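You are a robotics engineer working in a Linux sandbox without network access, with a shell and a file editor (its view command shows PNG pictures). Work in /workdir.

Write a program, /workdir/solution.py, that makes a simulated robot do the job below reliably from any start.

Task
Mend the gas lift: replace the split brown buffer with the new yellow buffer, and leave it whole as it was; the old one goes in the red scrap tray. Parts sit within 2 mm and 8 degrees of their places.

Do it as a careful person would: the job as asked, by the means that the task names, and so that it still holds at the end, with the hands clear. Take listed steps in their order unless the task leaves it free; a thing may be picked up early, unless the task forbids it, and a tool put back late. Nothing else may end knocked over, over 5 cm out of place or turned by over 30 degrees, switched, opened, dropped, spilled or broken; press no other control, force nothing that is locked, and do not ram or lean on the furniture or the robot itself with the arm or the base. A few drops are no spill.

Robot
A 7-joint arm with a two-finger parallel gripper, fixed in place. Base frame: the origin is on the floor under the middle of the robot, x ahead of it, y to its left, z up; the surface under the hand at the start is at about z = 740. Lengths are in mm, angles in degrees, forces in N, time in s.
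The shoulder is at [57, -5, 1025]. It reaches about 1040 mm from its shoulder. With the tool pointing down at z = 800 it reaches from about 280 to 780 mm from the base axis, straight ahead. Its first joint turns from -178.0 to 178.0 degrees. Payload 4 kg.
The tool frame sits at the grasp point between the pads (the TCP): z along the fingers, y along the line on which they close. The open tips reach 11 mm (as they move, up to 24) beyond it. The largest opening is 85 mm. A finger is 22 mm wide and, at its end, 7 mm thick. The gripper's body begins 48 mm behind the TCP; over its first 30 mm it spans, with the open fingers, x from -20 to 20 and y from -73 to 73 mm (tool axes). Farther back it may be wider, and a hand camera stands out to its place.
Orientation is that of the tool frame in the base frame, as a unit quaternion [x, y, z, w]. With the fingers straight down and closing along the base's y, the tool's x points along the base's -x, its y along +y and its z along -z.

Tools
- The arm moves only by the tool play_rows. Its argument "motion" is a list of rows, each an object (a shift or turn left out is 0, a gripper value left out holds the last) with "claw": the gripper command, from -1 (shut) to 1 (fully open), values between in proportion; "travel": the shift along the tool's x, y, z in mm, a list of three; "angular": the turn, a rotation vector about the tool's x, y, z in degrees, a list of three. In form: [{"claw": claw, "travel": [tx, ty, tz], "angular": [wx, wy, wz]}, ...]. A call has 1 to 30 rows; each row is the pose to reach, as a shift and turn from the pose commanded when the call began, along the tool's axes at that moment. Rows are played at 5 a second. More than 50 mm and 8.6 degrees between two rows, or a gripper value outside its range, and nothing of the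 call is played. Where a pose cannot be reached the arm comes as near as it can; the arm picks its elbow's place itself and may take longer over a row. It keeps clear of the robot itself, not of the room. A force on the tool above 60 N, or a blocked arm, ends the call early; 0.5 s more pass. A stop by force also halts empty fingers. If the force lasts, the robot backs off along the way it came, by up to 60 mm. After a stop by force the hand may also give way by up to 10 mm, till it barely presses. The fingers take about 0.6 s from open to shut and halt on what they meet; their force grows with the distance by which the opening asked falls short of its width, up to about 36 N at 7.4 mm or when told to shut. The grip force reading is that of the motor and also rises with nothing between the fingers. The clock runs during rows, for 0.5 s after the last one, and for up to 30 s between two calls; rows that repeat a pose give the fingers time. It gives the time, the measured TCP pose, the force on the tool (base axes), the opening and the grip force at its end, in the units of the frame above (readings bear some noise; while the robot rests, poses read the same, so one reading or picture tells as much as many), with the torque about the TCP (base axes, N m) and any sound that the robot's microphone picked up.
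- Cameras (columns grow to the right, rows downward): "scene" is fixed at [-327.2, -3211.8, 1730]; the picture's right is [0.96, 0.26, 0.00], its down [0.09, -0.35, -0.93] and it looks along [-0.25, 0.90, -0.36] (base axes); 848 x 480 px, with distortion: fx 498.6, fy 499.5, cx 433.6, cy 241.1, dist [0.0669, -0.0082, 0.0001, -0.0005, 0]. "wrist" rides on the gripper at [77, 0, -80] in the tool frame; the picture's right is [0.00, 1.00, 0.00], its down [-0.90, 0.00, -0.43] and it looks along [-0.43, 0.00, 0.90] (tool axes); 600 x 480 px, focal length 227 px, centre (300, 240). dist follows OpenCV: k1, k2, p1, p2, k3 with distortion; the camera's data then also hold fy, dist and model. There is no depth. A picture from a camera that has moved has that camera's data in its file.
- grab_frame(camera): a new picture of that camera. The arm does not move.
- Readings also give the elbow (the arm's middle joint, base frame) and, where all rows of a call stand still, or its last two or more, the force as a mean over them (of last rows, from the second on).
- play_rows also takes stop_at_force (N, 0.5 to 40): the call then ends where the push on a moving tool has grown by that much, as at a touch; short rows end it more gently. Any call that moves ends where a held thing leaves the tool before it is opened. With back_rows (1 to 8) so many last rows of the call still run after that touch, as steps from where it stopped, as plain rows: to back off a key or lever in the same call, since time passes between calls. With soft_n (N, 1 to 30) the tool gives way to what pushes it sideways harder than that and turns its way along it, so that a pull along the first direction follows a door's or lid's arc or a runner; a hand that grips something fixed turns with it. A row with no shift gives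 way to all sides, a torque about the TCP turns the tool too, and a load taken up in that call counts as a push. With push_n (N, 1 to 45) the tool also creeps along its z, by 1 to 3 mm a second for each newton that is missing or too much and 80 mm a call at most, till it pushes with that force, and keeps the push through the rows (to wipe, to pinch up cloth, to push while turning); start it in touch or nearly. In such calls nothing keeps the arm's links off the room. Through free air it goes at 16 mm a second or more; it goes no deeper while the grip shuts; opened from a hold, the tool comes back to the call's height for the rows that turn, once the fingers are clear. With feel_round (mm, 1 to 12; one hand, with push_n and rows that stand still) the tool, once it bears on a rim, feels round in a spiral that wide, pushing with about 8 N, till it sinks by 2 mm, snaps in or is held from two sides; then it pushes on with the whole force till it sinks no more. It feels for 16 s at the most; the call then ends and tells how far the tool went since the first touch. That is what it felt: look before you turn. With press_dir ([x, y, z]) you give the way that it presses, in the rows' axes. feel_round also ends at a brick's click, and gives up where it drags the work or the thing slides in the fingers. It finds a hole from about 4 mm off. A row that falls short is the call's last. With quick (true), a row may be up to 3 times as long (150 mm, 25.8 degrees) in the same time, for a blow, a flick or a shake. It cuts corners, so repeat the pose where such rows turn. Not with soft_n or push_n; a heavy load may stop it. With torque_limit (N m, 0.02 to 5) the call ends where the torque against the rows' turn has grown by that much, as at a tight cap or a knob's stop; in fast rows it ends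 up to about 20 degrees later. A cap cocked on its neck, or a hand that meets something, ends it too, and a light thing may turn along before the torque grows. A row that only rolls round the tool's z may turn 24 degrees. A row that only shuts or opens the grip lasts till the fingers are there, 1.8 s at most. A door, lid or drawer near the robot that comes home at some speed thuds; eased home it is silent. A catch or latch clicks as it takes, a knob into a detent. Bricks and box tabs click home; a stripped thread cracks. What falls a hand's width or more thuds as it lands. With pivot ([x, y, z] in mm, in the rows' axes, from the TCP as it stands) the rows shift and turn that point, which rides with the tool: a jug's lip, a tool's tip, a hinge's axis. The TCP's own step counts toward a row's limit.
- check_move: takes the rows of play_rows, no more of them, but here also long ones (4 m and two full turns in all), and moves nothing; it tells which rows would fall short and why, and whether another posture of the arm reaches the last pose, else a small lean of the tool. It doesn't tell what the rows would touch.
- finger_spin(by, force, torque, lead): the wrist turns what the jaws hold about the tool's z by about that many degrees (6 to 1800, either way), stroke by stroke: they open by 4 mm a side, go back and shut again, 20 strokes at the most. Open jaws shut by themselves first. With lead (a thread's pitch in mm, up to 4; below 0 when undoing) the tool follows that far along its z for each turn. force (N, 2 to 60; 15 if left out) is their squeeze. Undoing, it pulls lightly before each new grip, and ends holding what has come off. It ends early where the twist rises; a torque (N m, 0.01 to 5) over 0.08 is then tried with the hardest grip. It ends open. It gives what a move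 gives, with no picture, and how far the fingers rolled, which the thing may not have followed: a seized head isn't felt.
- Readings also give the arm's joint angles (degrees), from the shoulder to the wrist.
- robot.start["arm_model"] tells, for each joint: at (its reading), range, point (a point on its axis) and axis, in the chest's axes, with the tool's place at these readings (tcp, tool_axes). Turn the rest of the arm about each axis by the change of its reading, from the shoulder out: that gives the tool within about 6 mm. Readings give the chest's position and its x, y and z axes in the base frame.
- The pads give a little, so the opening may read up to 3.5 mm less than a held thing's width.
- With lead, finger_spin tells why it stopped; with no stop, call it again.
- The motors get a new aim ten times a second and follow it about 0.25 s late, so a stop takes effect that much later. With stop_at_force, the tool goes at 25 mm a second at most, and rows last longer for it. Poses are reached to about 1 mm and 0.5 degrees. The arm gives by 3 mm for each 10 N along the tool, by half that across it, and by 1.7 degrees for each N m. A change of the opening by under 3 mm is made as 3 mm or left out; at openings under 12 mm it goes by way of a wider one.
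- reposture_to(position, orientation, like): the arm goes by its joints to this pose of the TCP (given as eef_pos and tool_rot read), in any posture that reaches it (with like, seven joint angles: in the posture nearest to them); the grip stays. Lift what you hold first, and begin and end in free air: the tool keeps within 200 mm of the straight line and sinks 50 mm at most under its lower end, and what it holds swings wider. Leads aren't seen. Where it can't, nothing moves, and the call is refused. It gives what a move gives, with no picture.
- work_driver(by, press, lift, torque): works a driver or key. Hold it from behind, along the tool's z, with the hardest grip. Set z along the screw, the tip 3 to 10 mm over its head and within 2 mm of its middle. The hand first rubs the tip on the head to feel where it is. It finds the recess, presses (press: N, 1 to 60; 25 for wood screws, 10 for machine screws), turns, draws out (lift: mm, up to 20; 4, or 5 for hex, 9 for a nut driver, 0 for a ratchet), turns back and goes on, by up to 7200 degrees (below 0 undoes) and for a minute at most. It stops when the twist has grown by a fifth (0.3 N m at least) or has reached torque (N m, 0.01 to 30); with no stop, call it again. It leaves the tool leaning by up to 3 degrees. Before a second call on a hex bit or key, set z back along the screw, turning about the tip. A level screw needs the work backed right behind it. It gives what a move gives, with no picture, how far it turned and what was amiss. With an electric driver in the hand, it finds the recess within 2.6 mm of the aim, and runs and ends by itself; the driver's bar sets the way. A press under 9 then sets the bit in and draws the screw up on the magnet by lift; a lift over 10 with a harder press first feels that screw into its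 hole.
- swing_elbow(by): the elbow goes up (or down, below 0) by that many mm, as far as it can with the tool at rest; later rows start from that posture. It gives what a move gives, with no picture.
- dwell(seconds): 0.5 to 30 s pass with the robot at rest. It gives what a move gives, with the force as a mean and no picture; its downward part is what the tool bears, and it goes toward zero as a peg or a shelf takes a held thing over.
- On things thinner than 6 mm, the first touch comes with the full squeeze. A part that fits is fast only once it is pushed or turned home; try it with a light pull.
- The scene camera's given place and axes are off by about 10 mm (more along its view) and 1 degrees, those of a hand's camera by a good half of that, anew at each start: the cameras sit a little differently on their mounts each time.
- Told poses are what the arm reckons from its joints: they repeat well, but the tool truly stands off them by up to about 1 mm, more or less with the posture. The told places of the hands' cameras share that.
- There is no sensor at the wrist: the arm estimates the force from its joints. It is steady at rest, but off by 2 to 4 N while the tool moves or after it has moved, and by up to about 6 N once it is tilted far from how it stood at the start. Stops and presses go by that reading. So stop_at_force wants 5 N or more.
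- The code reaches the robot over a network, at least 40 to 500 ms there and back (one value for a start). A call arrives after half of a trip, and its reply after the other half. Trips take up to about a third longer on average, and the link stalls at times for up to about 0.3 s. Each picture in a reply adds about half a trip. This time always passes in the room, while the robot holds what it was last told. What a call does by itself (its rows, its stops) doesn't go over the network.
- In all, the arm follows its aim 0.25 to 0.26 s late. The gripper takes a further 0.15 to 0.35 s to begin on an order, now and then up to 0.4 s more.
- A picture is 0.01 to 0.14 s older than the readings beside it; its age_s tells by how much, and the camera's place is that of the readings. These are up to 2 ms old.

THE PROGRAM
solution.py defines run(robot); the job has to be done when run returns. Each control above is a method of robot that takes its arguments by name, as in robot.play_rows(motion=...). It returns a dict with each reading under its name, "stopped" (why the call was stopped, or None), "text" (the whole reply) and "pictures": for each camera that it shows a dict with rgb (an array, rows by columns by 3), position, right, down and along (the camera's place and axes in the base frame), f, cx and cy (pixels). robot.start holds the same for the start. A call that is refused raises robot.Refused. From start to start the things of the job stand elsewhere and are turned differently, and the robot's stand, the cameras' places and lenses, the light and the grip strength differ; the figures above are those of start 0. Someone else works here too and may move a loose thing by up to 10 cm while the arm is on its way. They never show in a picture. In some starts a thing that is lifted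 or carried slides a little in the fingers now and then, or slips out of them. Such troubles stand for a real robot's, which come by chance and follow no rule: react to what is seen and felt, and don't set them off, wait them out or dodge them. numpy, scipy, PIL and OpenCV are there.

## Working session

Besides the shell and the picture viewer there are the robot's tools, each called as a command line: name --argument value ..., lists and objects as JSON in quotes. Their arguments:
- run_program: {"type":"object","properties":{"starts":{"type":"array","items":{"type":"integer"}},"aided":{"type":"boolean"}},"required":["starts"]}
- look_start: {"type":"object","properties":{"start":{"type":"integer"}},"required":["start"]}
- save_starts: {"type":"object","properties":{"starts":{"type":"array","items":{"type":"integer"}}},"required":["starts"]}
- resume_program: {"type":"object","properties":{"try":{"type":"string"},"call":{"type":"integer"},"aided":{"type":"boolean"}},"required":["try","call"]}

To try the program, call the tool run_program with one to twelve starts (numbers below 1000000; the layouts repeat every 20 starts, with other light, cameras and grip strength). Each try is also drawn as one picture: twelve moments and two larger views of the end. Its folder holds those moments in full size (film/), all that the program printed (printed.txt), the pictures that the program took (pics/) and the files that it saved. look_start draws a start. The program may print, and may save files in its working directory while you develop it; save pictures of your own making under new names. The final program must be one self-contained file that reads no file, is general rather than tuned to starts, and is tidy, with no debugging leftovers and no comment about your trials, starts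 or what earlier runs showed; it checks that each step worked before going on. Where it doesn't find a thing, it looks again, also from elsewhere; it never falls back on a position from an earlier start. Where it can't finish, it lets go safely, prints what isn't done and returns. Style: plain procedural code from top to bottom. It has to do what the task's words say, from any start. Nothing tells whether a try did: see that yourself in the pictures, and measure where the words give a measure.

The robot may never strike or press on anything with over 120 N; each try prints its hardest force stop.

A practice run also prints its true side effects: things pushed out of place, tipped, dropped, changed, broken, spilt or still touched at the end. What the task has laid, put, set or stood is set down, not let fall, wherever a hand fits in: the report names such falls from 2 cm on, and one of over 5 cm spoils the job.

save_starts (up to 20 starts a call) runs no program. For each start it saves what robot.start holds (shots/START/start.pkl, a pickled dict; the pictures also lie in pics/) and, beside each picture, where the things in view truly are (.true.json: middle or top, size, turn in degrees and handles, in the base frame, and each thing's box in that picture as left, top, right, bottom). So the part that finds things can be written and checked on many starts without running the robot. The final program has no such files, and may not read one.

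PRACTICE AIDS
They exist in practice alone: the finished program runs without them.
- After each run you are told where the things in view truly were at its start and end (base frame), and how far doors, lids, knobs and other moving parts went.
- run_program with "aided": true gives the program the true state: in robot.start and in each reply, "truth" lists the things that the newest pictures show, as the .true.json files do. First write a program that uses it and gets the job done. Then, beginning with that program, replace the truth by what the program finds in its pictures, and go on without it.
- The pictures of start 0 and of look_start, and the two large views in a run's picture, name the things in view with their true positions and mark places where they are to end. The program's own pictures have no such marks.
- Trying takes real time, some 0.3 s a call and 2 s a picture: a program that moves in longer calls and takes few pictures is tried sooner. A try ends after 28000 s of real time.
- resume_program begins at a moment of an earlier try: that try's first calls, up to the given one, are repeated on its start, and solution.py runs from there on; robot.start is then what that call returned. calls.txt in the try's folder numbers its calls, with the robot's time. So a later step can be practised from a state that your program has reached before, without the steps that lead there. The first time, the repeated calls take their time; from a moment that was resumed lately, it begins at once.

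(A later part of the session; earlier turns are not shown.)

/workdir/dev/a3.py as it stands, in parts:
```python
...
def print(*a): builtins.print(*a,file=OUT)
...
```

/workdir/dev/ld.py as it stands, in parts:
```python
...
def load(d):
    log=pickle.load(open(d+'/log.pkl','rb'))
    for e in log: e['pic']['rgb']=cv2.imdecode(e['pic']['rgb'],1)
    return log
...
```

```bash
cd /workdir; sed -n 400,780p solution.py
```

```text
    match, pose = locate(view, name)
    if match and f'fallen {name}' in THINGS and match < .9:
        rival, rival_pose = locate(view, f'fallen {name}')
        if rival > match + .1 and gap(rival_pose, pose) < 20:
            return False
    if match:
        state['at'][name] = pose
    return match > 0


def is_open(view, name, rim):
    """Whether the end of a part that has this rim is the open one: the tube is white inside, the cap dark."""
    middle = rim.mean(0)
    inner, outer = (tints(colours_at(view, project(view, middle + share * (rim - middle)))) for share in (.3, .78))
    return np.mean(is_black(*outer)) < .6 if 'tube' in name else np.median(inner[2]) < np.median(outer[2]) / 2


def pile_at(view, xy, seat, play, expected):
    """Which discs lie on the pin or a peg (with this much play round it), and their pose."""
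    found = [(0, (), None)]
    span = np.linspace(-play, play, 7)
    for discs in PILES:
        outlines = THINGS[discs]['outlines']
        guess = best_shift(view, outlines, upright(xy, seat + THINGS[discs]['height']), grid(span, span, [0]))
        pose, match = fit(view, outlines, guess, [play, play, 0, 0, 0, 0])
        brass = np.mean(tints(colours_at(view, project(view, posed(rings(21, 0)[:25], pose))))[1]) < -.28
        if match > .45 and brass == (discs[-1] == 'cage') and gap(pose, xy) < play + 1:
            found.append((match + .2 * (discs == expected), discs, pose))
    return max(found, key=lambda entry: entry[0])[1:]


def held_pose(view):
    """Where the held part is now. It is measured afresh if it has slid in the fingers."""
    outlines = THINGS[state['held']]['outlines']
    if state['held'] == ('washer',):
        bore = rings(8.5, 0)
        bore[:, 2] = 2 * bore[:, 1] / 8.5 - 1
        outlines = outlines + [(bore, ANY)]
    expected = np.append(state['tcp'] + state['axes'] @ state['grasp'], [0, 0, 0])
    pose, match = fit(view, outlines, expected, [1, 1, 0, 0, 0, 0], (3, 2))
    if match < .4 or abs(pose[1] - expected[1]) > .7:
        slides = grid([0], np.arange(-3, 4), np.arange(state['tcp'][2] - TIPS - expected[2], 30, .5))
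        guess = best_shift(view, outlines, expected, slides)
        slid, slid_match = fit(view, outlines, guess, [1, 2, 8, 0, 0, 0], (3, 2, 2))
        pose = slid if slid_match > .45 else expected
    state['grasp'] = state['axes'].T @ (pose[:3] - state['tcp'])
    return pose


# ---------------------------------------------------------------- motion

def attitude(position, yaw):
    """The tool's axes: pointing down, and leaning outward only as far as the reach demands."""
    axes = turn([0, 0, yaw]) @ DOWN @ state['tilt']
    hinge = np.array([position[1], -position[0], 0]) / np.hypot(position[0], position[1])
    leans = np.arange(45., -1, -1)
    stretch = np.linalg.norm(position - WRIST * turn(leans[:, None] * hinge) @ axes[:, 2] - SHOULDER, axis=1)
    return turn(np.interp(REACH, stretch, leans) * hinge) @ axes


def play(rows, axes, **options):
    """Plays rows that end with these tool axes, and checks that the held part is still there."""
    reply = state['robot'].play_rows(motion=rows, **options)
    state['tcp'], state['width'] = np.array(reply['eef_pos'], float), reply['gripper_width']
    measured = Rotation.from_quat(reply['tool_rot']).as_matrix()
    state['axes'] = axes if np.linalg.norm(turn_between(axes, measured)) < 1.5 else measured
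    lost = 'left the tool' in (reply['stopped'] or '')
    if state['held'] and (lost or state['width'] < THINGS[state['held']]['size'][0] - 6):
        name, state['held'] = state['held'], None
        state['at'][name] = upright(state['tcp'], TABLE + THINGS[name]['height'])
        raise Setback(f'{called(name)} slipped out of the fingers')
    if reply['stopped'] and not (options or lost):
        raise Unfinished(f"the arm was stopped: {reply['stopped']}")
    return reply


def move(xy=None, z=None, yaw=None, opening=None, pace=None, force=None):
    """Goes straight to a place: smoothly, or at pace mm a row. With force, tells whether a touch stopped it."""
    start = state['tcp']
    goal = np.append(start[:2] if xy is None else xy[:2], start[2] if z is None else z)
    start_yaw, yaw = state['yaw'], state['yaw'] if yaw is None else yaw
    residue = turn_between(attitude(start, start_yaw), state['axes'])

    def pose_at(share):
        position = start + share * (goal - start)
        return position, attitude(position, start_yaw + share * (yaw - start_yaw)) @ turn(residue * (1 - share))

    shares = np.linspace(0, 1, 25)
    path = [pose_at(share) for share in shares]
    effort = np.cumsum([0] + [max(np.linalg.norm(b[0] - a[0]) / (pace or 30),
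                                  np.linalg.norm(turn_between(a[1], b[1])) / 4.5, 1e-6)
                              for a, b in zip(path, path[1:])])
    steps = np.linspace(0, 1, int(effort[-1]) + 2)
    steps = steps if pace else (1 - np.cos(np.pi * steps)) / 2
    path = [pose_at(share) for share in np.interp(steps * effort[-1], effort, shares)]
    claw = {} if opening is None else {'claw': opening / 42.5 - 1}
    options = {'stop_at_force': force} if force else {}
    state['yaw'] = yaw
    for first in range(0, len(path) - 1, 24):
        (origin, axes), stretch = path[first], path[first + 1:first + 25]
        rows = [dict(travel=(axes.T @ (position - origin)).tolist(), angular=turn_between(axes, tool).tolist(), **claw)
                for position, tool in stretch]
        if play(rows, stretch[-1][1], **options)['stopped']:
            return True
    return False


def set_fingers(opening):
    play([{'claw': opening / 42.5 - 1}], state['axes'])


def hang():
    """How far the fingers or the held part reach below the TCP."""
    if not state['held']:
        return TIPS
    return max(TIPS, THINGS[state['held']]['height'] - (state['axes'] @ state['grasp'])[2])


def travel(xy, z=CRUISE, yaw=HOME_YAW, opening=None, pace=None):
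    """Goes up, across and down."""
    if state['tcp'][2] < z - 3:
        move(z=z, pace=pace)
    move(xy, max(z, state['tcp'][2]), yaw, opening, pace)
    if state['tcp'][2] > z + 3:
        move(z=z, pace=pace)


def carry(xy, yaw=HOME_YAW):
    """Takes the held part across, so high that it clears what stands near the way however far it slides."""
    way = np.linspace(state['tcp'][:2], xy[:2], 30)
    tall = [(state['lift'], PIN_TIP)] + [(pose, pose[2]) for pose in state['at'].values()]
    top = max([PEG_TIP] + [z for place, z in tall if gap(way, place).min() < 130])
    travel(xy, top + 8 + THINGS[state['held']]['height'] + TIPS, yaw, pace=16)


def room_round(points, boxes):
    """The level distance from each point to the nearest box that reaches up to it; below 0 inside."""
    local = (points[:, None, :2] - boxes[:, :2]) @ [1, 1j] * np.exp(-1j * np.radians(boxes[:, 3]))
    beyond = abs(np.stack([local.real, local.imag], -1)) - boxes[:, 4:] / 2
    distances = np.linalg.norm(np.maximum(beyond, 0), axis=-1) + np.minimum(beyond.max(-1), 0)
    return np.where(boxes[:, 2] > points[:, 2:] - 3, distances, np.inf).min(axis=1, initial=np.inf)


def obstacles(but=None):
    """Boxes [x, y, top, yaw, width, length]. What is neither bare table nor a known thing counts as tall."""
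    things = {'lift': upright(state['lift'], TABLE), **state['at']}
    boxes = {name: [[*posed(box[:3], pose), pose[5], *box[3:]]
                    for box in BOXES.get(name) or [(0, 0, 0, *THINGS[name]['size'])]]
             for name, pose in things.items()}
    far = room_round(CELLS.reshape(-1, 3), np.vstack(list(boxes.values()))) > 30
    unknown = binary_opening(~state['bare'] & far.reshape(state['bare'].shape))
    boxes['unknown'] = [[x, y, HIGH, 0, 10, 10] for x, y, _ in CELLS[unknown]]
    return np.array([box for name in boxes if name != but for box in boxes[name]])


def clear_yaw(tcp, but=None, yaws=None):
    """The yaw that keeps the hand and its camera clearest of everything when the TCP is here."""
    bearing = np.degrees(np.arctan2(tcp[1], tcp[0]))
    if yaws is None:
        leaning = attitude(tcp, HOME_YAW)[2, 2] > -np.cos(np.radians(8))
        yaws = [bearing - 180] if leaning else range(-400, 60, 5)
    boxes = obstacles(but)
    boxes = boxes[gap(boxes, tcp) < 200]

    def crowding(yaw):
        room = room_round(tcp + HAND @ attitude(tcp, yaw).T, boxes)
        bumps = sum(gap(tcp, place) < 20 and abs(yaw - bumped) < 30 for place, bumped in state['bumps'])
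        return np.sum(np.exp(-room / 6)) + 10 * bumps + abs(yaw - HOME_YAW) / 1000

    return min((yaw for yaw in yaws if -338 < yaw - bearing < -16), key=crowding)


def free_spot(near, slant):
    """Bare table within easy reach, near a place, with room for the hand, which may slant along y."""
    boxes = obstacles()
    hand = np.array([[0, y, .7 * abs(y) - 25] for y in (range(-210, 211, 30) if slant else [0])])
    spots = CELLS[::2, ::2].reshape(-1, 3)
    spots = spots[(spots[:, 0] >= 360 + 20 * slant) & (gap(spots, (0, 0)) > 380) & (gap(spots, (0, 0)) < 680)]
    room = np.array([room_round(spot + hand, boxes).min() for spot in spots])
    best = np.argmax(np.minimum(room, 110) - .03 * gap(spots, near))
    if room[best] < 55:
        raise Unfinished('there is no free place on the table')
    return spots[best]


# ---------------------------------------------------------------- finding, taking and placing

def search_for(name):
    """Looks for a thing from high up: at its last place, then from all lookouts."""
    last = state['at'].pop(name, None)
    for xy in ([] if last is None else [last[:2] - (0, 90), last[:2] - (0, 190)]) + LOOKOUTS + MORE_LOOKOUTS:
        travel(xy, HIGH)
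        view = look()
        if recognise(view, name):
            return
        if f'fallen {name}' in THINGS and recognise(view, f'fallen {name}'):
            lay_out(f'fallen {name}')
            return tip_over(f'fallen {name}', name)
    raise Unfinished(f'{called(name)} is nowhere to be seen')


def reach_down(xy, z, name):
    """Lowers the empty hand towards a thing. If it meets something, it comes another way round next time."""
    if move(xy, z, pace=5, force=10):
        state['bumps'].append((xy, state['yaw']))
        raise Setback(f'the hand met something beside {called(name)}')


def come_over(name, plan):
    """Brings the hand low over a loose thing, following it if it has been moved.

    plan(pose) gives the TCP's place for the job, the height to look from and the yaw.
    """
    if name not in state['at']:
        search_for(name)
    for _ in range(5):
        tcp, low, yaw = plan(state['at'][name])
        if state['held']:
            carry(tcp, yaw)
        else:
            travel(tcp, CRUISE, yaw)
        for z in (low, None):
            before, view = state['at'][name], look()
            if not recognise(view, name):
                search_for(name)
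                break
            if gap(before, state['at'][name]) > 12:
                break
            if z is None:
                return view
            if state['held']:
                move(plan(state['at'][name])[0], z)
            else:
                reach_down(plan(state['at'][name])[0], z, name)
    raise Unfinished(f'{called(name)} does not stay in sight')


def take(name, pose, offset=0):
    """Grips a part from just above it and notes how it sits in the fingers."""
    thing = THINGS[name]
    tcp = pose[:3] + (0, 0, thing['grip']) + offset
    reach_down(tcp, tcp[2], name)
    if name in BEARING:     # the fingertips ride over a loose disc unless they press on what it lies on
        move(z=tcp[2] - 16, pace=1, force=5)
        for opening in (opening_for(name), 0):
            play([{'claw': opening / 42.5 - 1}] * 6, state['axes'], push_n=12)
    else:
        set_fingers(0)
    if abs(state['width'] - thing['size'][0]) > 3.5:
        raise Setback(f'the fingers did not close on {called(name)}')
    state['at'].pop(name, None)
    state['held'], state['tilt'] = name, (turn([0, 0, state['yaw']]) @ DOWN).T @ state['axes']
    view = look()
    seen, match = fit(view, thing['outlines'], pose, [1, 1, 0, 0, 0, 0], (3, 2))
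    state['grasp'] = state['axes'].T @ ((seen if match > .4 else pose)[:3] - state['tcp'])


def opening_for(name):
    return THINGS[name]['size'][0] + (7 if name in BEARING else 18)


def look_at_lift(name):
    """A picture from over the lift, with the fingers ready for this part."""
    travel(state['lift'], opening=opening_for(name))
    move(state['lift'], CRUISE - 15)
    return look()


def is_seated(name):
    """Whether the cap, the tube or a buffer is on the lift. It looks if the part was last known near there."""
    return name in state['at'] and gap(state['at'][name], state['lift']) < 60 and on_lift(look_at_lift(name), name)


def fetch(name):
    """Grips a single part, wherever it is. Tells whether that is on the lift."""
    thing = THINGS[name]
    if is_seated(name):
        take(name, seated_pose(name))
        return True

    def plan(pose):
        tcp = pose[:3] + (0, 0, thing['grip'])
        return tcp, pose[2] + 45, clear_yaw(tcp, name)

    set_fingers(opening_for(name))
    view = come_over(name, plan)
    pose = state['at'][name]
    take(name, pose)
    if name == 'cap' and is_open(view, name, posed(rings(thing['size'][0], 0), pose)):
        carry(free_spot(pose, slant=True))
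        set_down(TABLE)
        tip_over('cap', 'fallen cap')
        tip_over('fallen cap', 'cap')
        raise Setback('the cap was upside down')
    return False


def release():
    name, state['held'] = state['held'], None
    set_fingers(opening_for(name))
    state['tilt'] = np.eye(3)


def set_down(floor):
    """Lowers the held part until it touches, and lets it go."""
    name = state['held']
    if not move(z=floor + hang() + 12, pace=5, force=10):
        move(z=floor + hang() - 12, pace=2, force=6)
    state['at'][name] = upright(state['tcp'] + state['axes'] @ state['grasp'], floor + THINGS[name]['height'])
    release()


def park(near):
    """Stands the held part on free table."""
    name = state['held']
    carry(free_spot(near, slant=state['tilt'][2, 2] < .9))
    set_down(TABLE)
    move(z=state['at'][name][2] + 55)
    if not recognise(look(), name):
        raise Setback(f'{called(name)} does not stand where it was put')


def lay_out(name):
    """Lays a fallen part on free table, along y and with its open end towards +y."""
    width, length = THINGS[name]['size']

    def plan(pose):
        tcp = pose[:3] + (0, 0, THINGS[name]['grip'])
        return tcp, pose[2] + 50 + length / 2, clear_yaw(tcp, name, pose[5] + np.arange(-450, 100, 180))

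    set_fingers(opening_for(name) + 6)
    come_over(name, plan)
    # It is gripped so that it shows one end to the camera.
    pose = state['at'][name]
    along = turn(pose[3:])[:, 1]
    side = np.sign(along @ state['axes'][:, 0])
    take(name, pose, max(length / 2 - 38, 0) * side * along)
    if abs(state['width'] - length) < abs(state['width'] - width):      # a buffer looks much the same crosswise
        yaw = HOME_YAW - 90
    elif is_open(look(), name, posed(lying(rings(width, side * length / 2), width), pose)):
        yaw = HOME_YAW
    else:
        yaw = HOME_YAW - 180
    carry(free_spot(pose, slant=True), yaw)
    set_down(TABLE)


def tip_over(name, result):
    """Takes a part aslant and gives it a quarter turn, so that its end towards +y comes to be its bottom."""
    length, height = THINGS[name]['size'][1], THINGS[name]['height']

    def plan(pose):
        return pose[:3], pose[2] + 50 + length / 2, HOME_YAW + (pose[5] + 45) % 90 - 45

    come_over(name, plan)
    pose = state['at'][name]
    pose[5] = plan(pose)[2] - HOME_YAW
    offset = turn(pose[3:]) @ (0, -15 - length / 10, -2.5)
    state['tilt'] = turn([0, 55, 0])
    move(pose[:3] + offset, pose[2] + 45, HOME_YAW + pose[5])
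    take(name, pose, offset)
    move(z=TABLE + 55 + length / 2, pace=15)
    state['held'], state['tilt'] = result, turn([0, -90, 0]) @ state['tilt']
    state['grasp'] += state['axes'].T @ turn(pose[3:]) @ (0, -length / 2, -height / 2)
    move()
    set_down(TABLE)
    move(z=CRUISE)


def thread(aim, tip, seat, floor, force):
    """Lowers the held part over a pin to its seat, or the fingertips to the floor, and lets it go.

    aim(view) gives the pin's place.
    """
    name = state['held']
    height = THINGS[name]['height']
    for nudge in ((0, 0), (0, 0), (0, 1), (0, -1), (1, 0), (-1, 0), (0, 2), (0, -2)):
        for _ in range(6):
            view = look()
            pose = held_pose(view)
            error = np.append(aim(view)[:2] + nudge, tip + 5 + height) - pose[:3]
```

```bash
cd /workdir; sed -n 780,1200p solution.py
```

```text
            error = np.append(aim(view)[:2] + nudge, tip + 5 + height) - pose[:3]
            if np.hypot(*error[:2]) < .5 and abs(error[2]) < 3:
                break
            move(state['tcp'] + error, state['tcp'][2] + error[2], pace=5, force=10)
        above = view['tcp'][2]
        lowest = max(above - (pose[2] - height - seat) - 1, floor + TIPS + 1.5)
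        if above - lowest < 40 or not move(z=lowest + 20, pace=5, force=force):
            move(z=lowest, pace=2, force=force)
        # A part that has slid down in the fingers is seated while the hand is still higher.
        if state['tcp'][2] < lowest + 4.5 or held_pose(look())[2] - height < seat + 3:
            return release()
        move(z=above + 5, pace=10)
    if name in PILES:
        raise Unfinished('the bearing discs do not go on')
    park(state['tcp'])      # gripped afresh, it may sit straighter
    raise Setback(f'{called(name)} does not go on')


def thread_on_lift(force, floor=TUBE_SEAT):
    carry(state['lift'])
    thread(lambda view: state['lift'], PIN_TIP, THINGS[state['held']]['seat'], floor, force)


def peg_place(peg):
    return posed([0, PEGS[peg], 0], state['at']['board'])


def come_over_peg(peg, low):
    return come_over('board', lambda pose: (peg_place(peg), low, HOME_YAW))


def thread_on_peg(peg, seat):
    def aim(view):
        recognise(view, 'board')
        return peg_place(peg)

    come_over_peg(peg, PEG_TIP + max(16 + hang(), 85))
    thread(aim, PEG_TIP, seat, BOARD_TOP, 6)


def pile_on_lift():
    state['on lift'], pose = pile_at(look_at_lift(BEARING), state['lift'], BEARING_SEAT, .5, state['on lift'])
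    return state['on lift'], pose


def pile_on_peg(peg, view):
    state['on pegs'][peg], pose = pile_at(view, peg_place(peg), PEG_SEAT, 2, state['on pegs'][peg])
    return state['on pegs'][peg], pose


def park_pile():
    """Puts the held discs on a free peg."""
    if all(state['on pegs']):
        raise Unfinished('no peg is free')
    peg = state['on pegs'].index(())
    discs = state['held']
    thread_on_peg(peg, PEG_SEAT)
    state['on pegs'][peg] = discs
    move(z=PEG_SEAT + 55)
    if not pile_on_peg(peg, look())[0]:
        raise Setback('the discs are not on their peg')


# ---------------------------------------------------------------- the steps of the job

def find_lift(views):
    """The cap on the lift is the blue thing that is seen at the same place from two lookouts."""
    seen = [(k, pose) for k, view in enumerate(views)
            for pose, match in sightings(view, 'cap', CAP_SEAT + THINGS['cap']['height']) if match > .45]
    groups = [[(k, other) for k, other in seen if gap(pose, other) < 12] for _, pose in seen]
    group = max(groups, key=len, default=[])
    return [(views[k], pose) for k, pose in group] if len({k for k, _ in group}) > 1 else []


def calibrate(shots):
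    """Finds how the camera sits on the hand, from views of the cap. Tells whether they agree."""
    outlines = THINGS['cap']['outlines']
    views, poses = zip(*shots)
    values = np.concatenate([state['mount'], np.mean(poses, axis=0)[:2], [0]])
    for _ in range(3):
        seen = [edges_near(view, outlines, pose, 2.5) for view, pose in zip(views, poses)]

        def residuals(values):
            cap = upright(values[6:8], poses[0][2])
            misfits = [(misfit(view, edges, cap, values) + values[8]) * edges[3] for view, edges in zip(views, seen)]
            return np.concatenate(misfits + [values[:3] / 5, values[3:6] * 2])

        result = least_squares(residuals, values, loss='soft_l1', f_scale=.6)
        values = result.x
        state['mount'] = values[:6]
        poses = [upright(values[6:8], poses[0][2])] * len(views)
    # The TCP's readings are a fixed vector in the camera's axes from its place, and a small level shift.
    terms = np.vstack([np.hstack([view['axes'], np.eye(3)[:, :2]]) for view in views])
    spans = np.concatenate([view['tcp'] - view['place'] for view in views])
    state['tcp from camera'] = np.linalg.lstsq(terms, spans, rcond=None)[0][:3]
    state['lift'] = fit(views[-1], outlines, poses[0], [1, 1, 0, 0, 0, 0])[0][:2]
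    return np.median(abs(result.fun)) < .5


def survey():
    start = np.append(LOOKOUTS[0], HIGH)
    axes = attitude(start, HOME_YAW)
    reply = state['robot'].reposture_to(position=start.tolist(), like=[-7, 30, 0, 65, 0, 85, 97],
                                        orientation=Rotation.from_matrix(axes).as_quat().tolist())
    state['tcp'], state['axes'], state['yaw'] = np.array(reply['eef_pos'], float), axes, HOME_YAW
    state.pop('tcp from camera', None)
    views, shots = [], []
    for xy in LOOKOUTS + MORE_LOOKOUTS:
        move(xy, HIGH, opening=85)
        views.append(look())
        if len(views) >= len(LOOKOUTS):
            shots = find_lift(views)
            if shots:
                break
    else:
        raise Unfinished('the lift is nowhere to be seen')
    cap = shots[0][1]
    for shift, rise, yaw in (((0, -110), 25, -90), ((-20, 0), -10, -30), ((35, -30), -10, -115),
                             ((0, 0), -10, -205), ((-50, -20), 35, -150), ((0, 0), -15, -90)):
        travel(cap[:2] + shift, CRUISE + rise, yaw)
        views.append(look())
        near = [pose for pose, match in sightings(views[-1], 'cap', cap[2]) if gap(pose, cap) < 35]
        if not near:
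            raise Setback('the cap is not where it seemed to be')
        shots.append((views[-1], near[0]))
    if not calibrate(shots):
        raise Setback('the views of the cap do not agree')
    for view in views:
        note_table(view)
    for name in ('cap', 'tube', 'old buffer'):
        state['at'][name] = seated_pose(name)
    for name in ('board', 'tray', 'new buffer'):
        if not any(recognise(view, name) for view in views):
            search_for(name)


def pull_cap():
    """Tells whether the gripped cap has come off. If not, it is let go."""
    goal = state['tcp'][2] + 26
    move(z=goal, pace=3, force=40)
    if state['tcp'][2] > goal - 10:
        return True
    release()
    state['at']['cap'] = seated_pose('cap')
    move(z=CRUISE)
    return False


def take_cap_off():
    if fetch('cap') and not pull_cap():
        # A stretched arm has little strength to spare. Gripping aslant brings its weight nearer the shoulder.
        cap = seated_pose('cap')
        bearing = np.degrees(np.arctan2(cap[1], cap[0]))
        offset = turn([0, 0, bearing]) @ (-9, 0, 0)
        state['tilt'] = turn([0, 45, 0])
        move(cap[:3] + offset, CRUISE, bearing - 180)
        move(cap[:3] + offset, CRUISE - 15)
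        take('cap', cap, offset)
        if not pull_cap():
            raise Setback('the cap does not come off')
    park(state['lift'])


def ease_tube_up():
    """Raises the gripped tube by about 10 mm, also if it slides in the fingers."""
    seated, rise = seated_pose('tube'), 0
    for _ in range(3):
        move(z=state['tcp'][2] + 10 - rise, pace=2)
        rises = grid([0], np.arange(-1, 1.1, .5), np.arange(0, 14, .5))
        pose = best_shift(look(), THINGS['tube']['outlines'][:1], seated, rises)
        state['grasp'], rise = state['axes'].T @ (pose[:3] - state['tcp']), pose[2] - seated[2]
        if rise > 6:
            return


def take_tube_off():
    """Grease holds the top washer in the tube until that is let go, so the tube is stood over a peg."""
    if fetch('tube'):
        # The other discs cling as well at first: they are given time to drop back while the pin still guides them.
        ease_tube_up()
        state['robot'].dwell(seconds=10)
    thread_on_peg(0, BOARD_TOP)
    state['at']['tube'] = upright(peg_place(0), BOARD_TOP + THINGS['tube']['height'])
    state['on pegs'][0] = BEARING[2:]
    state['robot'].dwell(seconds=1)


def park_tube():
    fetch('tube')
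    park(peg_place(0))


def take_bearing_off():
    for _ in range(4):
        discs, pose = pile_on_lift()
        if not discs:
            return
        take(discs, pose)
        state['on lift'] = ()
        move(z=PIN_TIP + 5 + hang(), pace=8)
        park_pile()
    raise Unfinished('the bearing does not come off')


def scrap_old_buffer():
    if fetch('old buffer'):
        move(z=PIN_TIP + 16 + hang(), pace=12)

    def plan(tray):
        tcp = np.append(tray[:2], TRAY_FLOOR + hang())
        yaw = clear_yaw(tcp)
        tcp[:2] -= TIPS * attitude(tcp, yaw)[:2, 2]
        return tcp, tray[2] + 50 + hang(), yaw

    come_over('tray', plan)
    move(plan(state['at']['tray'])[0])
    set_down(TRAY_FLOOR)
    move(z=TRAY_FLOOR + 110)
    view = look()
    middles = [on_plane(view, pixels.mean(0), TRAY_FLOOR + 12) for pixels in patches(view, 'old buffer')]
    if not any(covers(state['at']['tray'], THINGS['tray']['size'], middle, -12) for middle in middles):
        raise Setback('the old buffer is not in the tray')


def put_on_lift(name, force):
    if is_seated(name):
        return
    fetch(name)
    thread_on_lift(force)
    state['at'][name] = seated_pose(name)
    if not is_seated(name):
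        raise Setback(f'{called(name)} is not seated')


def fit_new_buffer():
    put_on_lift('new buffer', 10)


def fetch_discs(wanted):
    """Grips the first of the wanted discs, or the first few: from a peg, else from where one has fallen."""
    for peg in reversed(range(len(PEGS))):
        if state['on pegs'][peg]:
            pile, pose = pile_on_peg(peg, come_over_peg(peg, PEG_SEAT + 55))
            if pile and pile == wanted[:len(pile)]:
                take(pile, pose)
                move(z=PEG_TIP + 5 + hang(), pace=8)
                return pile
    fetch(wanted[0])
    return wanted[:1]


def put_bearing_back():
    for _ in range(8):
        discs, _ = pile_on_lift()
        if discs == BEARING:
            return
        if discs == BEARING[:len(discs)]:
            pile = fetch_discs(BEARING[len(discs):])
            thread_on_lift(6, BEARING_SEAT + THINGS[discs]['height'] if discs else BEARING_SEAT - 20)
            state['on lift'] = discs + pile
        else:
            take_bearing_off()
    raise Unfinished('the bearing does not go together')


def put_tube_back():
    put_on_lift('tube', 10)


def put_cap_back():
    put_on_lift('cap', 8)


def press_cap_home():
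    """Presses on the cap with the shut fingertips until it snaps."""
    top = CAP_SEAT + THINGS['cap']['height']
    travel(state['lift'], CRUISE, opening=0)
    look()
    move(state['lift'], top + TIPS + 8)
    move(z=top + TIPS - 6, pace=2, force=8)
    reply = play([{'claw': -1}] * 12, state['axes'], push_n=45)
    move(z=CRUISE + 10)
    if 'snap' not in reply['text']:
        raise Setback('the cap did not snap home')
    if not is_seated('cap'):
        raise Setback('the cap is not seated')


def back_off():
    """Opens the empty hand and lifts it clear."""
    state['tilt'] = np.eye(3)
    set_fingers(min(max(state['width'] + 15, 45), 85))
    move(z=max(CRUISE, state['tcp'][2]))


def persist(step):
    for _ in range(8):
        try:
            return step()
        except Setback as setback:
            reason = str(setback)
            back_off()
    raise Unfinished(reason)


def let_go_safely():
    try:
        if state['held']:
            park(state['tcp'])
        back_off()
    except (Setback, Unfinished, state['robot'].Refused) as trouble:
        print(f'Could not get clear: {trouble}.')


def run(robot):
    state.clear()
    state.update({'robot': robot, 'tcp': np.array(robot.start['eef_pos'], float), 'axes': DOWN, 'yaw': 0,
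                  'tilt': np.eye(3), 'width': robot.start['gripper_width'], 'held': None, 'bumps': [],
                  'mount': np.zeros(6), 'bare': np.zeros(CELLS.shape[:2], bool),
                  'at': {}, 'on lift': BEARING[:2], 'on pegs': [()] * len(PEGS)})
    steps = [survey, take_cap_off, take_tube_off, park_tube, take_bearing_off, scrap_old_buffer,
             fit_new_buffer, put_bearing_back, put_tube_back, put_cap_back, press_cap_home]
    for done, step in enumerate(steps):
        try:
            persist(step)
        except (Unfinished, robot.Refused) as trouble:
            let_go_safely()
            left = ', '.join(step.__name__.replace('_', ' ') for step in steps[done:])
            print(f'Stopped because {trouble}. Not done: {left}.')
            return
    move(z=HIGH, opening=85)
    print('The gas lift has its new buffer and is whole again; the old buffer is in the scrap tray.')
```

```bash
cd /workdir; python - <<'E'
import ast,re
src=open('solution.py').read()
t=ast.parse(src)
names=[n.name for n in t.body if isinstance(n,(ast.FunctionDef,ast.ClassDef))]
for n in t.body:
    if isinstance(n,ast.Assign):
        for tg in n.targets:
            names+= [e.id for e in ast.walk(tg) if isinstance(e,ast.Name)]
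for n in names:
    if len(re.findall(r'\b'+n+r'\b',src))<2: print('unused',n)
for f in ast.walk(t):
    if isinstance(f,ast.FunctionDef):
        st={n.id for n in ast.walk(f) if isinstance(n,ast.Name) and isinstance(n.ctx,ast.Store)}
        ld={n.id for n in ast.walk(f) if isinstance(n,ast.Name) and isinstance(n.ctx,ast.Load)}
        args={a.arg for a in f.args.args}
        u=(st|args)-ld-{'_'}
        if u: print(f.name,u)
E
cmp solution.py dev/main.py && echo same; cp dev/main.py dev/main_v4.py
```

```text
is_yellow {'light'}
survey {'match'}
same
```

run_program --starts '[90000,90101,90202,90303,90404,90505,90606,90707,90808,90909,91010,91111]'

```text
start 90000: the program ran to its end; ended at 554 s after 336 calls; force stops 0; side effects: none; picture: runs/058_start90000/film.png
truly, at the start (base frame, mm): yellow buffer middle [665.0, -78.0, 751.0], turned 49.0 degrees; outer tube middle [556.0, 50.0, 852.0], turned -90.0 degrees; retaining cap middle [556.0, 50.0, 920.0], turned -90.0 degrees; scrap top [647.0, -199.0, 744.0], turned 33.0 degrees; parking board middle [526.0, 270.0, 759.0], turned -90.0 degrees
truly, at the end (base frame, mm): outer tube middle [556.0, 50.0, 852.0], turned -14.0 degrees; retaining cap middle [556.0, 50.0, 920.0], turned -90.0 degrees; split brown buffer middle [647.0, -199.0, 755.0], turned -81.0 degrees; scrap top [647.0, -199.0, 744.0], turned 33.0 degrees; parking board middle [526.0, 270.0, 759.0], turned -90.0 degrees; red scrap tray middle [647.0, -199.0, 757.0], turned 33.0 degrees
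The gas lift has its new buffer and is whole again; the old buffer is in the scrap tray.

start 90101: the program ran to its end; ended at 397 s after 266 calls; force stops 0; side effects: none; picture: runs/058_start90101/film.png
truly, at the start (base frame, mm): yellow buffer middle [604.0, 15.0, 751.0], turned 170.0 degrees; outer tube middle [556.0, 150.0, 852.0], turned -90.0 degrees; scrap top [595.0, -125.0, 744.0], turned -60.0 degrees
truly, at the end (base frame, mm): outer tube middle [556.0, 150.0, 852.0], turned -90.0 degrees; retaining cap middle [556.0, 150.0, 920.0], turned -90.0 degrees; split brown buffer middle [597.0, -122.0, 755.0], turned -145.0 degrees; scrap top [595.0, -125.0, 744.0], turned -60.0 degrees; leaflet middle [782.0, 302.0, 873.0], turned -94.0 degrees; parking board middle [526.0, 370.0, 759.0], turned -90.0 degrees; red scrap tray middle [595.0, -125.0, 757.0], turned -60.0 degrees
The gas lift has its new buffer and is whole again; the old buffer is in the scrap tray.

start 90202: the program ran to its end; ended at 420 s after 280 calls; force stops 0; side effects: none; picture: runs/058_start90202/film.png
truly, at the start (base frame, mm): yellow buffer middle [546.0, -99.0, 751.0], turned 130.0 degrees; outer tube middle [606.0, 50.0, 852.0], turned -90.0 degrees; retaining cap middle [606.0, 50.0, 920.0], turned -90.0 degrees; scrap top [697.0, -83.0, 744.0], turned -78.0 degrees
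truly, at the end (base frame, mm): outer tube middle [606.0, 50.0, 852.0], turned -90.0 degrees; retaining cap middle [606.0, 50.0, 920.0], turned -90.0 degrees; split brown buffer middle [699.0, -83.0, 755.0], turned -160.0 degrees; scrap top [697.0, -83.0, 744.0], turned -78.0 degrees; red scrap tray middle [697.0, -83.0, 757.0], turned -78.0 degrees; parking board middle [576.0, 270.0, 759.0], turned -90.0 degrees; leaflet middle [857.0, 235.0, 873.0], turned -106.0 degrees
The gas lift has its new buffer and is whole again; the old buffer is in the scrap tray.

start 90303: the program ran to its end; ended at 402 s after 259 calls; force stops 0; side effects: none; picture: runs/058_start90303/film.png
truly, at the start (base frame, mm): outer tube middle [606.0, 150.0, 852.0], turned -90.0 degrees; retaining cap middle [606.0, 150.0, 920.0], turned -90.0 degrees; scrap top [726.0, 6.0, 744.0], turned -80.0 degrees
truly, at the end (base frame, mm): yellow buffer middle [607.0, 150.0, 861.0], turned -137.0 degrees; ball cage middle [480.0, 21.0, 744.0], turned -75.0 degrees; outer tube middle [421.0, 361.0, 800.0], turned -90.0 degrees; retaining cap middle [441.0, 160.0, 747.0], turned -90.0 degrees; split brown buffer middle [729.0, 6.0, 755.0], turned -165.0 degrees; scrap top [726.0, 6.0, 744.0], turned -80.0 degrees; red scrap tray middle [726.0, 6.0, 757.0], turned -80.0 degrees; parking board middle [576.0, 370.0, 759.0], turned -90.0 degrees
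Stopped because the bearing discs do not go on. Not done: put bearing back, put tube back, put cap back, press cap home.

start 90404: the program ran to its end; ended at 465 s after 270 calls; force stops 0; side effects: none; picture: runs/058_start90404/film.png
truly, at the start (base frame, mm): yellow buffer middle [683.0, -45.0, 751.0], turned -165.0 degrees; outer tube middle [706.0, 50.0, 852.0], turned -90.0 degrees; retaining cap middle [706.0, 50.0, 920.0], turned -90.0 degrees; scrap top [917.0, -81.0, 744.0], turned -75.0 degrees
truly, at the end (base frame, mm): outer tube middle [706.0, 49.0, 852.0], turned -92.0 degrees; retaining cap middle [706.0, 50.0, 920.0], turned -77.0 degrees; split brown buffer middle [919.0, -83.0, 755.0], turned 177.0 degrees; scrap top [918.0, -81.0, 744.0], turned -75.0 degrees; parking board middle [676.0, 270.0, 759.0], turned -90.0 degrees; red scrap tray middle [918.0, -81.0, 757.0], turned -75.0 degrees
The gas lift has its new buffer and is whole again; the old buffer is in the scrap tray.

start 90505: the program ran to its end; ended at 519 s after 304 calls; force stops 0; side effects: none; picture: runs/058_start90505/film.png
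truly, at the start (base frame, mm): yellow buffer middle [546.0, 140.0, 751.0], turned -22.0 degrees; outer tube middle [656.0, 100.0, 852.0], turned -90.0 degrees; retaining cap middle [656.0, 100.0, 920.0], turned -90.0 degrees
truly, at the end (base frame, mm): outer tube middle [656.0, 100.0, 852.0], turned -128.0 degrees; retaining cap middle [656.0, 100.0, 920.0], turned -90.0 degrees; split brown buffer middle [708.0, -39.0, 755.0], turned -85.0 degrees; scrap top [707.0, -37.0, 744.0], turned 10.0 degrees; red scrap tray middle [707.0, -37.0, 757.0], turned 10.0 degrees; parking board middle [626.0, 320.0, 759.0], turned -90.0 degrees; leaflet middle [831.0, 369.0, 873.0], turned -106.0 degrees
The gas lift has its new buffer and is whole again; the old buffer is in the scrap tray.

start 90606: the program ran to its end; ended at 430 s after 271 calls; force stops 0; side effects: none; picture: runs/058_start90606/film.png
truly, at the start (base frame, mm): outer tube middle [656.0, 150.0, 852.0], turned -90.0 degrees; retaining cap middle [656.0, 150.0, 920.0], turned -90.0 degrees; scrap top [611.0, -151.0, 744.0], turned 15.0 degrees
truly, at the end (base frame, mm): outer tube middle [656.0, 150.0, 852.0], turned -90.0 degrees; retaining cap middle [656.0, 150.0, 920.0], turned -90.0 degrees; split brown buffer middle [612.0, -152.0, 755.0], turned -80.0 degrees; scrap top [611.0, -151.0, 744.0], turned 15.0 degrees; parking board middle [626.0, 370.0, 759.0], turned -90.0 degrees; red scrap tray middle [611.0, -151.0, 757.0], turned 15.0 degrees; leaflet middle [933.0, 398.0, 873.0], turned -83.0 degrees
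The gas lift has its new buffer and is whole again; the old buffer is in the scrap tray.

start 90707: the program ran to its end; ended at 403 s after 255 calls; force stops 0; side effects: none; picture: runs/058_start90707/film.png
truly, at the start (base frame, mm): yellow buffer middle [405.0, 73.0, 751.0], turned -37.0 degrees; outer tube middle [556.0, 150.0, 852.0], turned -90.0 degrees; retaining cap middle [556.0, 150.0, 920.0], turned -90.0 degrees; scrap top [604.0, -99.0, 744.0], turned -160.0 degrees
truly, at the end (base frame, mm): outer tube middle [556.0, 151.0, 852.0], turned -90.0 degrees; retaining cap middle [556.0, 150.0, 920.0], turned -90.0 degrees; split brown buffer middle [605.0, -101.0, 755.0], turned -75.0 degrees; scrap top [604.0, -99.0, 744.0], turned -160.0 degrees; parking board middle [526.0, 370.0, 759.0], turned -90.0 degrees; red scrap tray middle [604.0, -99.0, 757.0], turned -160.0 degrees; leaflet middle [798.0, 403.0, 873.0], turned -76.0 degrees
The gas lift has its new buffer and is whole again; the old buffer is in the scrap tray.

start 90808: the program ran to its end; ended at 386 s after 255 calls; force stops 0; side effects: none; picture: runs/058_start90808/film.png
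truly, at the start (base frame, mm): yellow buffer middle [656.0, -64.0, 751.0], turned 80.0 degrees; outer tube middle [556.0, 100.0, 852.0], turned -90.0 degrees; scrap top [469.0, -98.0, 744.0], turned 112.0 degrees
truly, at the end (base frame, mm): outer tube middle [556.0, 101.0, 852.0], turned -90.0 degrees; retaining cap middle [556.0, 100.0, 920.0], turned -90.0 degrees; split brown buffer middle [468.0, -99.0, 755.0], turned -150.0 degrees; scrap top [469.0, -98.0, 744.0], turned 112.0 degrees; red scrap tray middle [469.0, -98.0, 757.0], turned 112.0 degrees; parking board middle [526.0, 320.0, 759.0], turned -90.0 degrees; leaflet middle [819.0, 368.0, 873.0], turned -73.0 degrees
The gas lift has its new buffer and is whole again; the old buffer is in the scrap tray.

start 90909: the program ran to its end; ended at 409 s after 267 calls; force stops 0; side effects: none; picture: runs/058_start90909/film.png
truly, at the start (base frame, mm): outer tube middle [606.0, 150.0, 852.0], turned -90.0 degrees; retaining cap middle [606.0, 150.0, 920.0], turned -90.0 degrees; scrap top [454.0, 40.0, 744.0], turned -33.0 degrees
truly, at the end (base frame, mm): outer tube middle [606.0, 150.0, 852.0], turned -90.0 degrees; retaining cap middle [606.0, 150.0, 920.0], turned -90.0 degrees; split brown buffer middle [456.0, 43.0, 755.0], turned -115.0 degrees; scrap top [454.0, 40.0, 744.0], turned -33.0 degrees; red scrap tray middle [454.0, 40.0, 757.0], turned -33.0 degrees; parking board middle [576.0, 370.0, 759.0], turned -90.0 degrees; leaflet middle [898.0, 394.0, 873.0], turned -96.0 degrees
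The gas lift has its new buffer and is whole again; the old buffer is in the scrap tray.

start 91010: the program ran to its end; ended at 418 s after 276 calls; force stops 0; side effects: none; picture: runs/058_start91010/film.png
truly, at the start (base frame, mm): yellow buffer middle [646.0, -157.0, 751.0], turned -10.0 degrees; outer tube middle [606.0, 50.0, 852.0], turned -90.0 degrees; retaining cap middle [606.0, 50.0, 920.0], turned -90.0 degrees; scrap top [763.0, -102.0, 744.0], turned -113.0 degrees; parking board middle [576.0, 270.0, 759.0], turned -90.0 degrees; leaflet middle [768.0, 306.0, 873.0], turned -88.0 degrees
truly, at the end (base frame, mm): outer tube middle [606.0, 50.0, 852.0], turned -93.0 degrees; retaining cap middle [606.0, 50.0, 920.0], turned -90.0 degrees; split brown buffer middle [764.0, -104.0, 755.0], turned -30.0 degrees; scrap top [763.0, -102.0, 744.0], turned -113.0 degrees; leaflet middle [768.0, 306.0, 873.0], turned -88.0 degrees; red scrap tray middle [763.0, -102.0, 757.0], turned -113.0 degrees; parking board middle [576.0, 270.0, 759.0], turned -90.0 degrees
The gas lift has its new buffer and is whole again; the old buffer is in the scrap tray.

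start 91111: the program ran to its end; ended at 484 s after 265 calls; force stops 0; side effects: none; picture: runs/058_start91111/film.png
truly, at the start (base frame, mm): yellow buffer middle [647.0, -72.0, 751.0], turned 121.0 degrees; outer tube middle [556.0, 150.0, 852.0], turned -90.0 degrees; retaining cap middle [556.0, 150.0, 920.0], turned -90.0 degrees; scrap top [429.0, -10.0, 744.0], turned -124.0 degrees
truly, at the end (base frame, mm): outer tube middle [557.0, 150.0, 852.0], turned -90.0 degrees; retaining cap middle [556.0, 150.0, 920.0], turned -89.0 degrees; split brown buffer middle [432.0, -11.0, 755.0], turned -40.0 degrees; scrap top [429.0, -10.0, 744.0], turned -124.0 degrees; red scrap tray middle [429.0, -10.0, 757.0], turned -124.0 degrees; parking board middle [526.0, 370.0, 759.0], turned -90.0 degrees; leaflet middle [835.0, 381.0, 873.0], turned -95.0 degrees
The gas lift has its new buffer and is whole again; the old buffer is in the scrap tray.
```

View /workdir/runs/058_start90303/film.png

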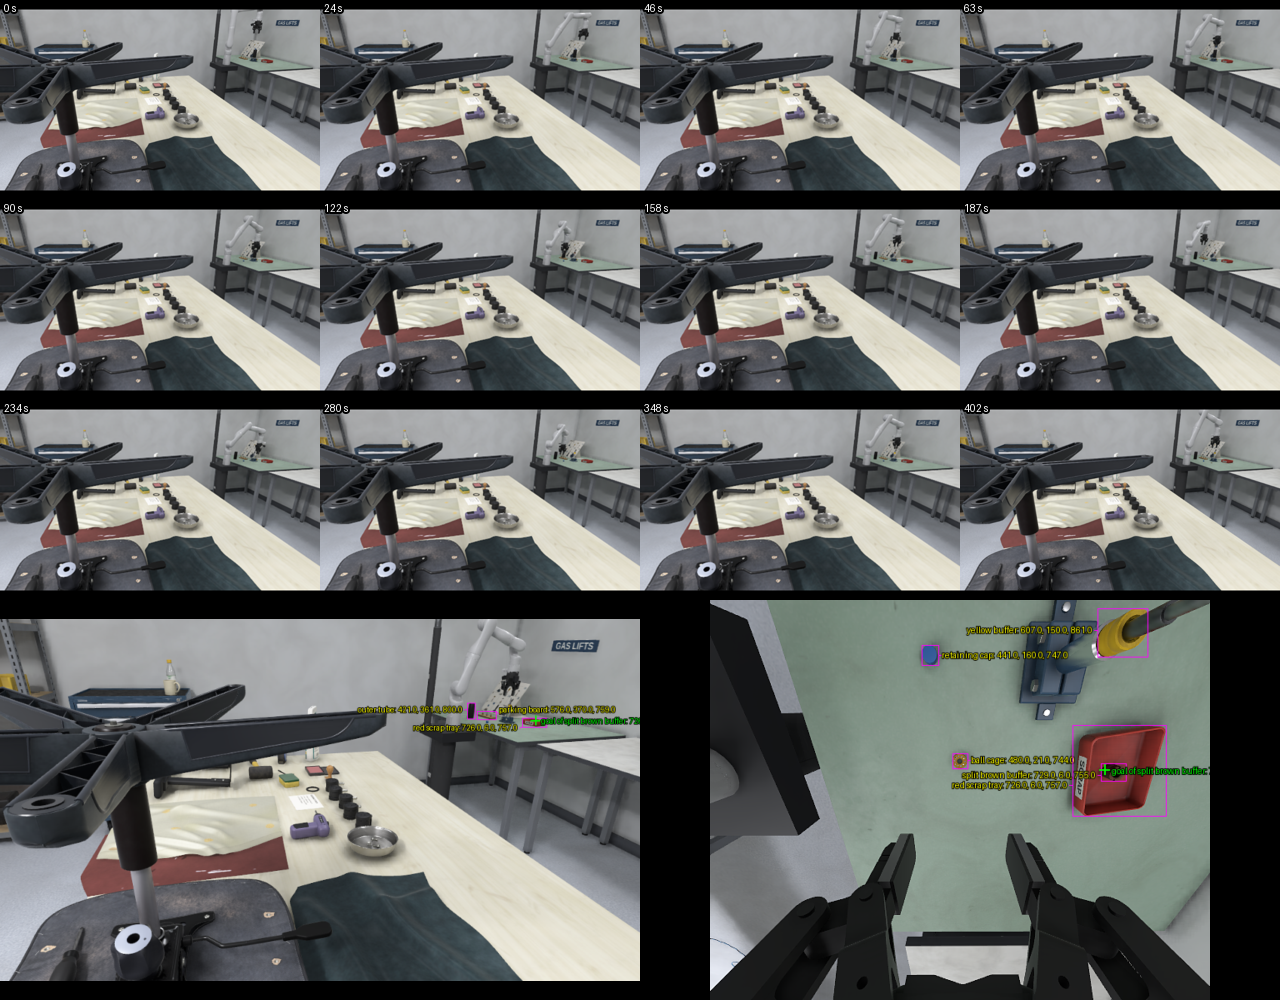

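```bash
cd /workdir/runs/058_start90303; ls; ls pics | tail -40; tail -90 calls.txt | cut -c1-220
```

```text
calls.txt
film
film.png
pics
printed.txt
solution.py
244_wrist.json
244_wrist.png
246_wrist.json
246_wrist.png
248_wrist.json
248_wrist.png
250_wrist.json
250_wrist.png
253_wrist.json
253_wrist.png
255_wrist.json
255_wrist.png
257_wrist.json
257_wrist.png
259_wrist.json
259_wrist.png
262_wrist.json
262_wrist.png
264_wrist.json
264_wrist.png
266_wrist.json
266_wrist.png
268_wrist.json
268_wrist.png
270_wrist.json
270_wrist.png
272_wrist.json
272_wrist.png
275_wrist.json
275_wrist.png
278_wrist.json
278_wrist.png
280_wrist.json
280_wrist.png
282_wrist.json
282_wrist.png
284_wrist.json
284_wrist.png
294_wrist.json
294_wrist.png
170 299.9 s grab_frame
171 301.0 s play_rows
172 301.3 s grab_frame
173 302.4 s play_rows
174 306.2 s play_rows
175 306.5 s grab_frame
176 308.0 s play_rows
177 308.2 s grab_frame
178 309.6 s play_rows
179 309.8 s grab_frame
180 313.9 s play_rows
181 314.1 s grab_frame
182 315.6 s play_rows
183 315.9 s grab_frame
184 317.0 s play_rows
185 317.2 s grab_frame
186 318.4 s play_rows
187 318.6 s grab_frame
188 322.7 s play_rows
189 323.0 s grab_frame
190 324.7 s play_rows
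191 324.9 s grab_frame
192 326.2 s play_rows
193 326.5 s grab_frame
194 327.6 s play_rows
195 327.9 s grab_frame
196 329.0 s play_rows
197 329.3 s grab_frame
198 330.4 s play_rows
199 330.6 s grab_frame
200 331.8 s play_rows
201 332.1 s grab_frame
202 333.3 s play_rows
203 337.1 s play_rows
204 337.4 s grab_frame
205 338.9 s play_rows
206 339.1 s grab_frame
207 340.4 s play_rows
208 340.7 s grab_frame
209 341.8 s play_rows
210 342.1 s grab_frame
211 344.0 s play_rows
212 344.3 s grab_frame
213 345.4 s play_rows
214 345.6 s grab_frame
215 346.8 s play_rows
216 347.0 s grab_frame
217 348.1 s play_rows
218 348.4 s grab_frame
219 349.5 s play_rows
220 349.8 s grab_frame
221 350.9 s play_rows
222 351.1 s grab_frame
223 352.3 s play_rows
224 352.5 s grab_frame
225 353.6 s play_rows
226 357.7 s play_rows
227 358.0 s grab_frame
228 359.5 s play_rows
229 359.8 s grab_frame
230 361.1 s play_rows
231 361.4 s grab_frame
232 362.5 s play_rows
233 362.8 s grab_frame
234 363.9 s play_rows
235 364.1 s grab_frame
236 365.2 s play_rows
237 365.5 s grab_frame
238 366.6 s play_rows
239 366.9 s grab_frame
240 368.0 s play_rows
241 370.0 s play_rows
242 370.3 s grab_frame
243 371.6 s play_rows
244 371.9 s grab_frame
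245 373.2 s play_rows
246 373.4 s grab_frame
247 377.6 s play_rows
248 377.9 s grab_frame
249 379.4 s play_rows
250 380.7 s play_rows
251 383.9 s play_rows
252 389.5 s play_rows
253 393.1 s play_rows
254 395.7 s play_rows
255 397.1 s play_rows
256 398.2 s play_rows
257 398.5 s grab_frame
258 400.0 s play_rows
259 402.1 s play_rows
```

```bash
cd /workdir/runs/058_start90303; sed -n 125,172p calls.txt | tr '\n' ';'; echo; ls pics/*wrist.png | sed 's/pics\///;s/_wrist.png//' | tr '\n' ' '; python - <<'E'
import glob,json
from PIL import Image, ImageDraw
fs=sorted(glob.glob('pics/*_wrist.png'))
for f in fs[-62:]:
    j=json.load(open(f[:-4]+'.json'))
    print(f[5:8], j.get('position'), j.get('t'))
E
```

```text
125 225.2 s play_rows;126 227.3 s play_rows;127 227.6 s grab_frame;128 233.5 s play_rows;129 236.3 s play_rows;130 236.5 s grab_frame;131 239.1 s play_rows;132 240.9 s play_rows;133 241.2 s grab_frame;134 244.9 s play_rows;135 250.2 s play_rows;136 250.5 s grab_frame;137 252.2 s play_rows;138 252.5 s grab_frame;139 256.0 s play_rows;140 259.0 s play_rows;141 260.4 s play_rows;142 262.1 s play_rows;143 263.0 s play_rows;144 264.0 s play_rows;145 264.2 s grab_frame;146 265.4 s play_rows;147 266.4 s play_rows;148 267.3 s play_rows;149 267.6 s grab_frame;150 268.8 s play_rows;151 271.6 s play_rows;152 271.8 s grab_frame;153 277.6 s play_rows;154 279.7 s play_rows;155 280.0 s grab_frame;156 282.6 s play_rows;157 284.4 s play_rows;158 284.7 s grab_frame;159 286.4 s play_rows;160 289.2 s play_rows;161 293.5 s play_rows;162 293.8 s grab_frame;163 295.5 s play_rows;164 295.8 s grab_frame;165 296.9 s play_rows;166 297.2 s grab_frame;167 298.3 s play_rows;168 298.5 s grab_frame;169 299.6 s play_rows;170 299.9 s grab_frame;171 301.0 s play_rows;172 301.3 s grab_frame;
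000 004 006 009 011 015 019 022 025 028 032 037 041 053 058 062 064 070 072 073 075 084 086 090 098 103 106 111 113 114 117 119 123 128 132 136 140 143 150 154 158 161 165 167 175 179 182 186 189 193 196 198 200 202 204 207 209 211 214 216 218 220 222 224 226 228 230 233 235 238 240 242 244 246 248 250 253 255 257 259 262 264 266 268 270 272 275 278 280 282 284 294 117 [574.0, 504.3, 878.5] None
119 [574.6, 503.7, 879.6] None
123 [573.9, 503.6, 900.5] None
128 [602.5, 227.9, 1040.1] None
132 [602.7, 227.8, 1039.6] None
136 [604.7, 227.3, 959.5] None
140 [796.5, 26.7, 1057.8] None
143 [800.2, 26.5, 933.9] None
150 [802.3, 26.7, 934.1] None
154 [760.6, 178.9, 1054.4] None
158 [762.7, 178.1, 887.0] None
161 [762.9, 177.7, 848.9] None
165 [603.0, 228.2, 1057.9] None
167 [604.3, 227.5, 1038.2] None
175 [602.7, 227.2, 1039.9] None
179 [602.0, 227.8, 1040.0] None
182 [572.9, 502.6, 1054.6] None
186 [573.5, 502.9, 900.8] None
189 [575.1, 503.3, 862.4] None
193 [602.7, 227.6, 1042.8] None
196 [604.6, 226.5, 1025.2] None
198 [603.6, 227.8, 1025.5] None
200 [604.5, 226.5, 1025.3] None
202 [603.7, 227.8, 1025.4] None
204 [603.5, 226.7, 1025.4] None
207 [604.2, 227.2, 1001.2] None
209 [604.1, 227.5, 1030.6] None
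211 [604.3, 227.4, 1025.4] None
214 [604.3, 226.9, 1001.5] None
216 [603.6, 227.5, 1030.2] None
218 [605.0, 228.0, 1025.2] None
220 [604.0, 228.2, 1025.3] None
222 [604.2, 227.3, 1001.1] None
224 [603.2, 228.4, 1030.1] None
226 [605.1, 226.4, 1025.3] None
228 [603.7, 225.7, 1025.9] None
230 [603.9, 226.7, 1025.3] None
233 [603.6, 225.4, 1025.5] None
235 [604.0, 226.7, 1025.3] None
238 [604.0, 226.6, 1001.1] None
240 [603.8, 226.6, 1030.5] None
242 [604.8, 226.5, 1025.0] None
244 [605.2, 227.5, 1025.0] None
246 [604.8, 227.2, 1022.2] None
248 [605.0, 227.2, 1029.8] None
250 [603.1, 227.6, 1025.7] None
253 [602.9, 226.5, 1025.5] None
255 [602.9, 226.5, 1025.3] None
257 [603.2, 227.6, 1025.1] None
259 [603.2, 227.6, 1025.2] None
262 [603.6, 226.8, 1001.2] None
264 [602.3, 226.6, 1030.0] None
266 [604.5, 228.8, 1025.3] None
268 [603.3, 229.1, 1025.4] None
270 [604.3, 228.7, 1025.1] None
272 [603.3, 229.9, 1026.4] None
275 [604.3, 228.7, 1025.1] None
278 [604.2, 227.5, 1016.9] None
280 [603.9, 228.6, 1030.1] None
282 [603.9, 225.1, 1025.9] None
284 [604.0, 226.4, 1001.1] None
294 [478.0, 97.1, 881.5] None
```

```bash
cd /workdir/runs/058_start90303; python - <<'E'
from PIL import Image, ImageDraw
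ids=[136,119,186,189,193,196,204,207,209,211,214,222,238,246,278,284]
W=Image.new('RGB',(4*400,4*330))
for k,i in enumerate(ids):
    im=Image.open(f'pics/{i:03d}_wrist.png').convert('RGB').crop((233,205,367,315)).resize((400,330),Image.LANCZOS)
    ImageDraw.Draw(im).text((4,4),str(i),fill=(255,255,0))
    W.paste(im,((k%4)*400,(k//4)*330))
W.save('/tmp/m.png')
E
```

```text
(no output)
```

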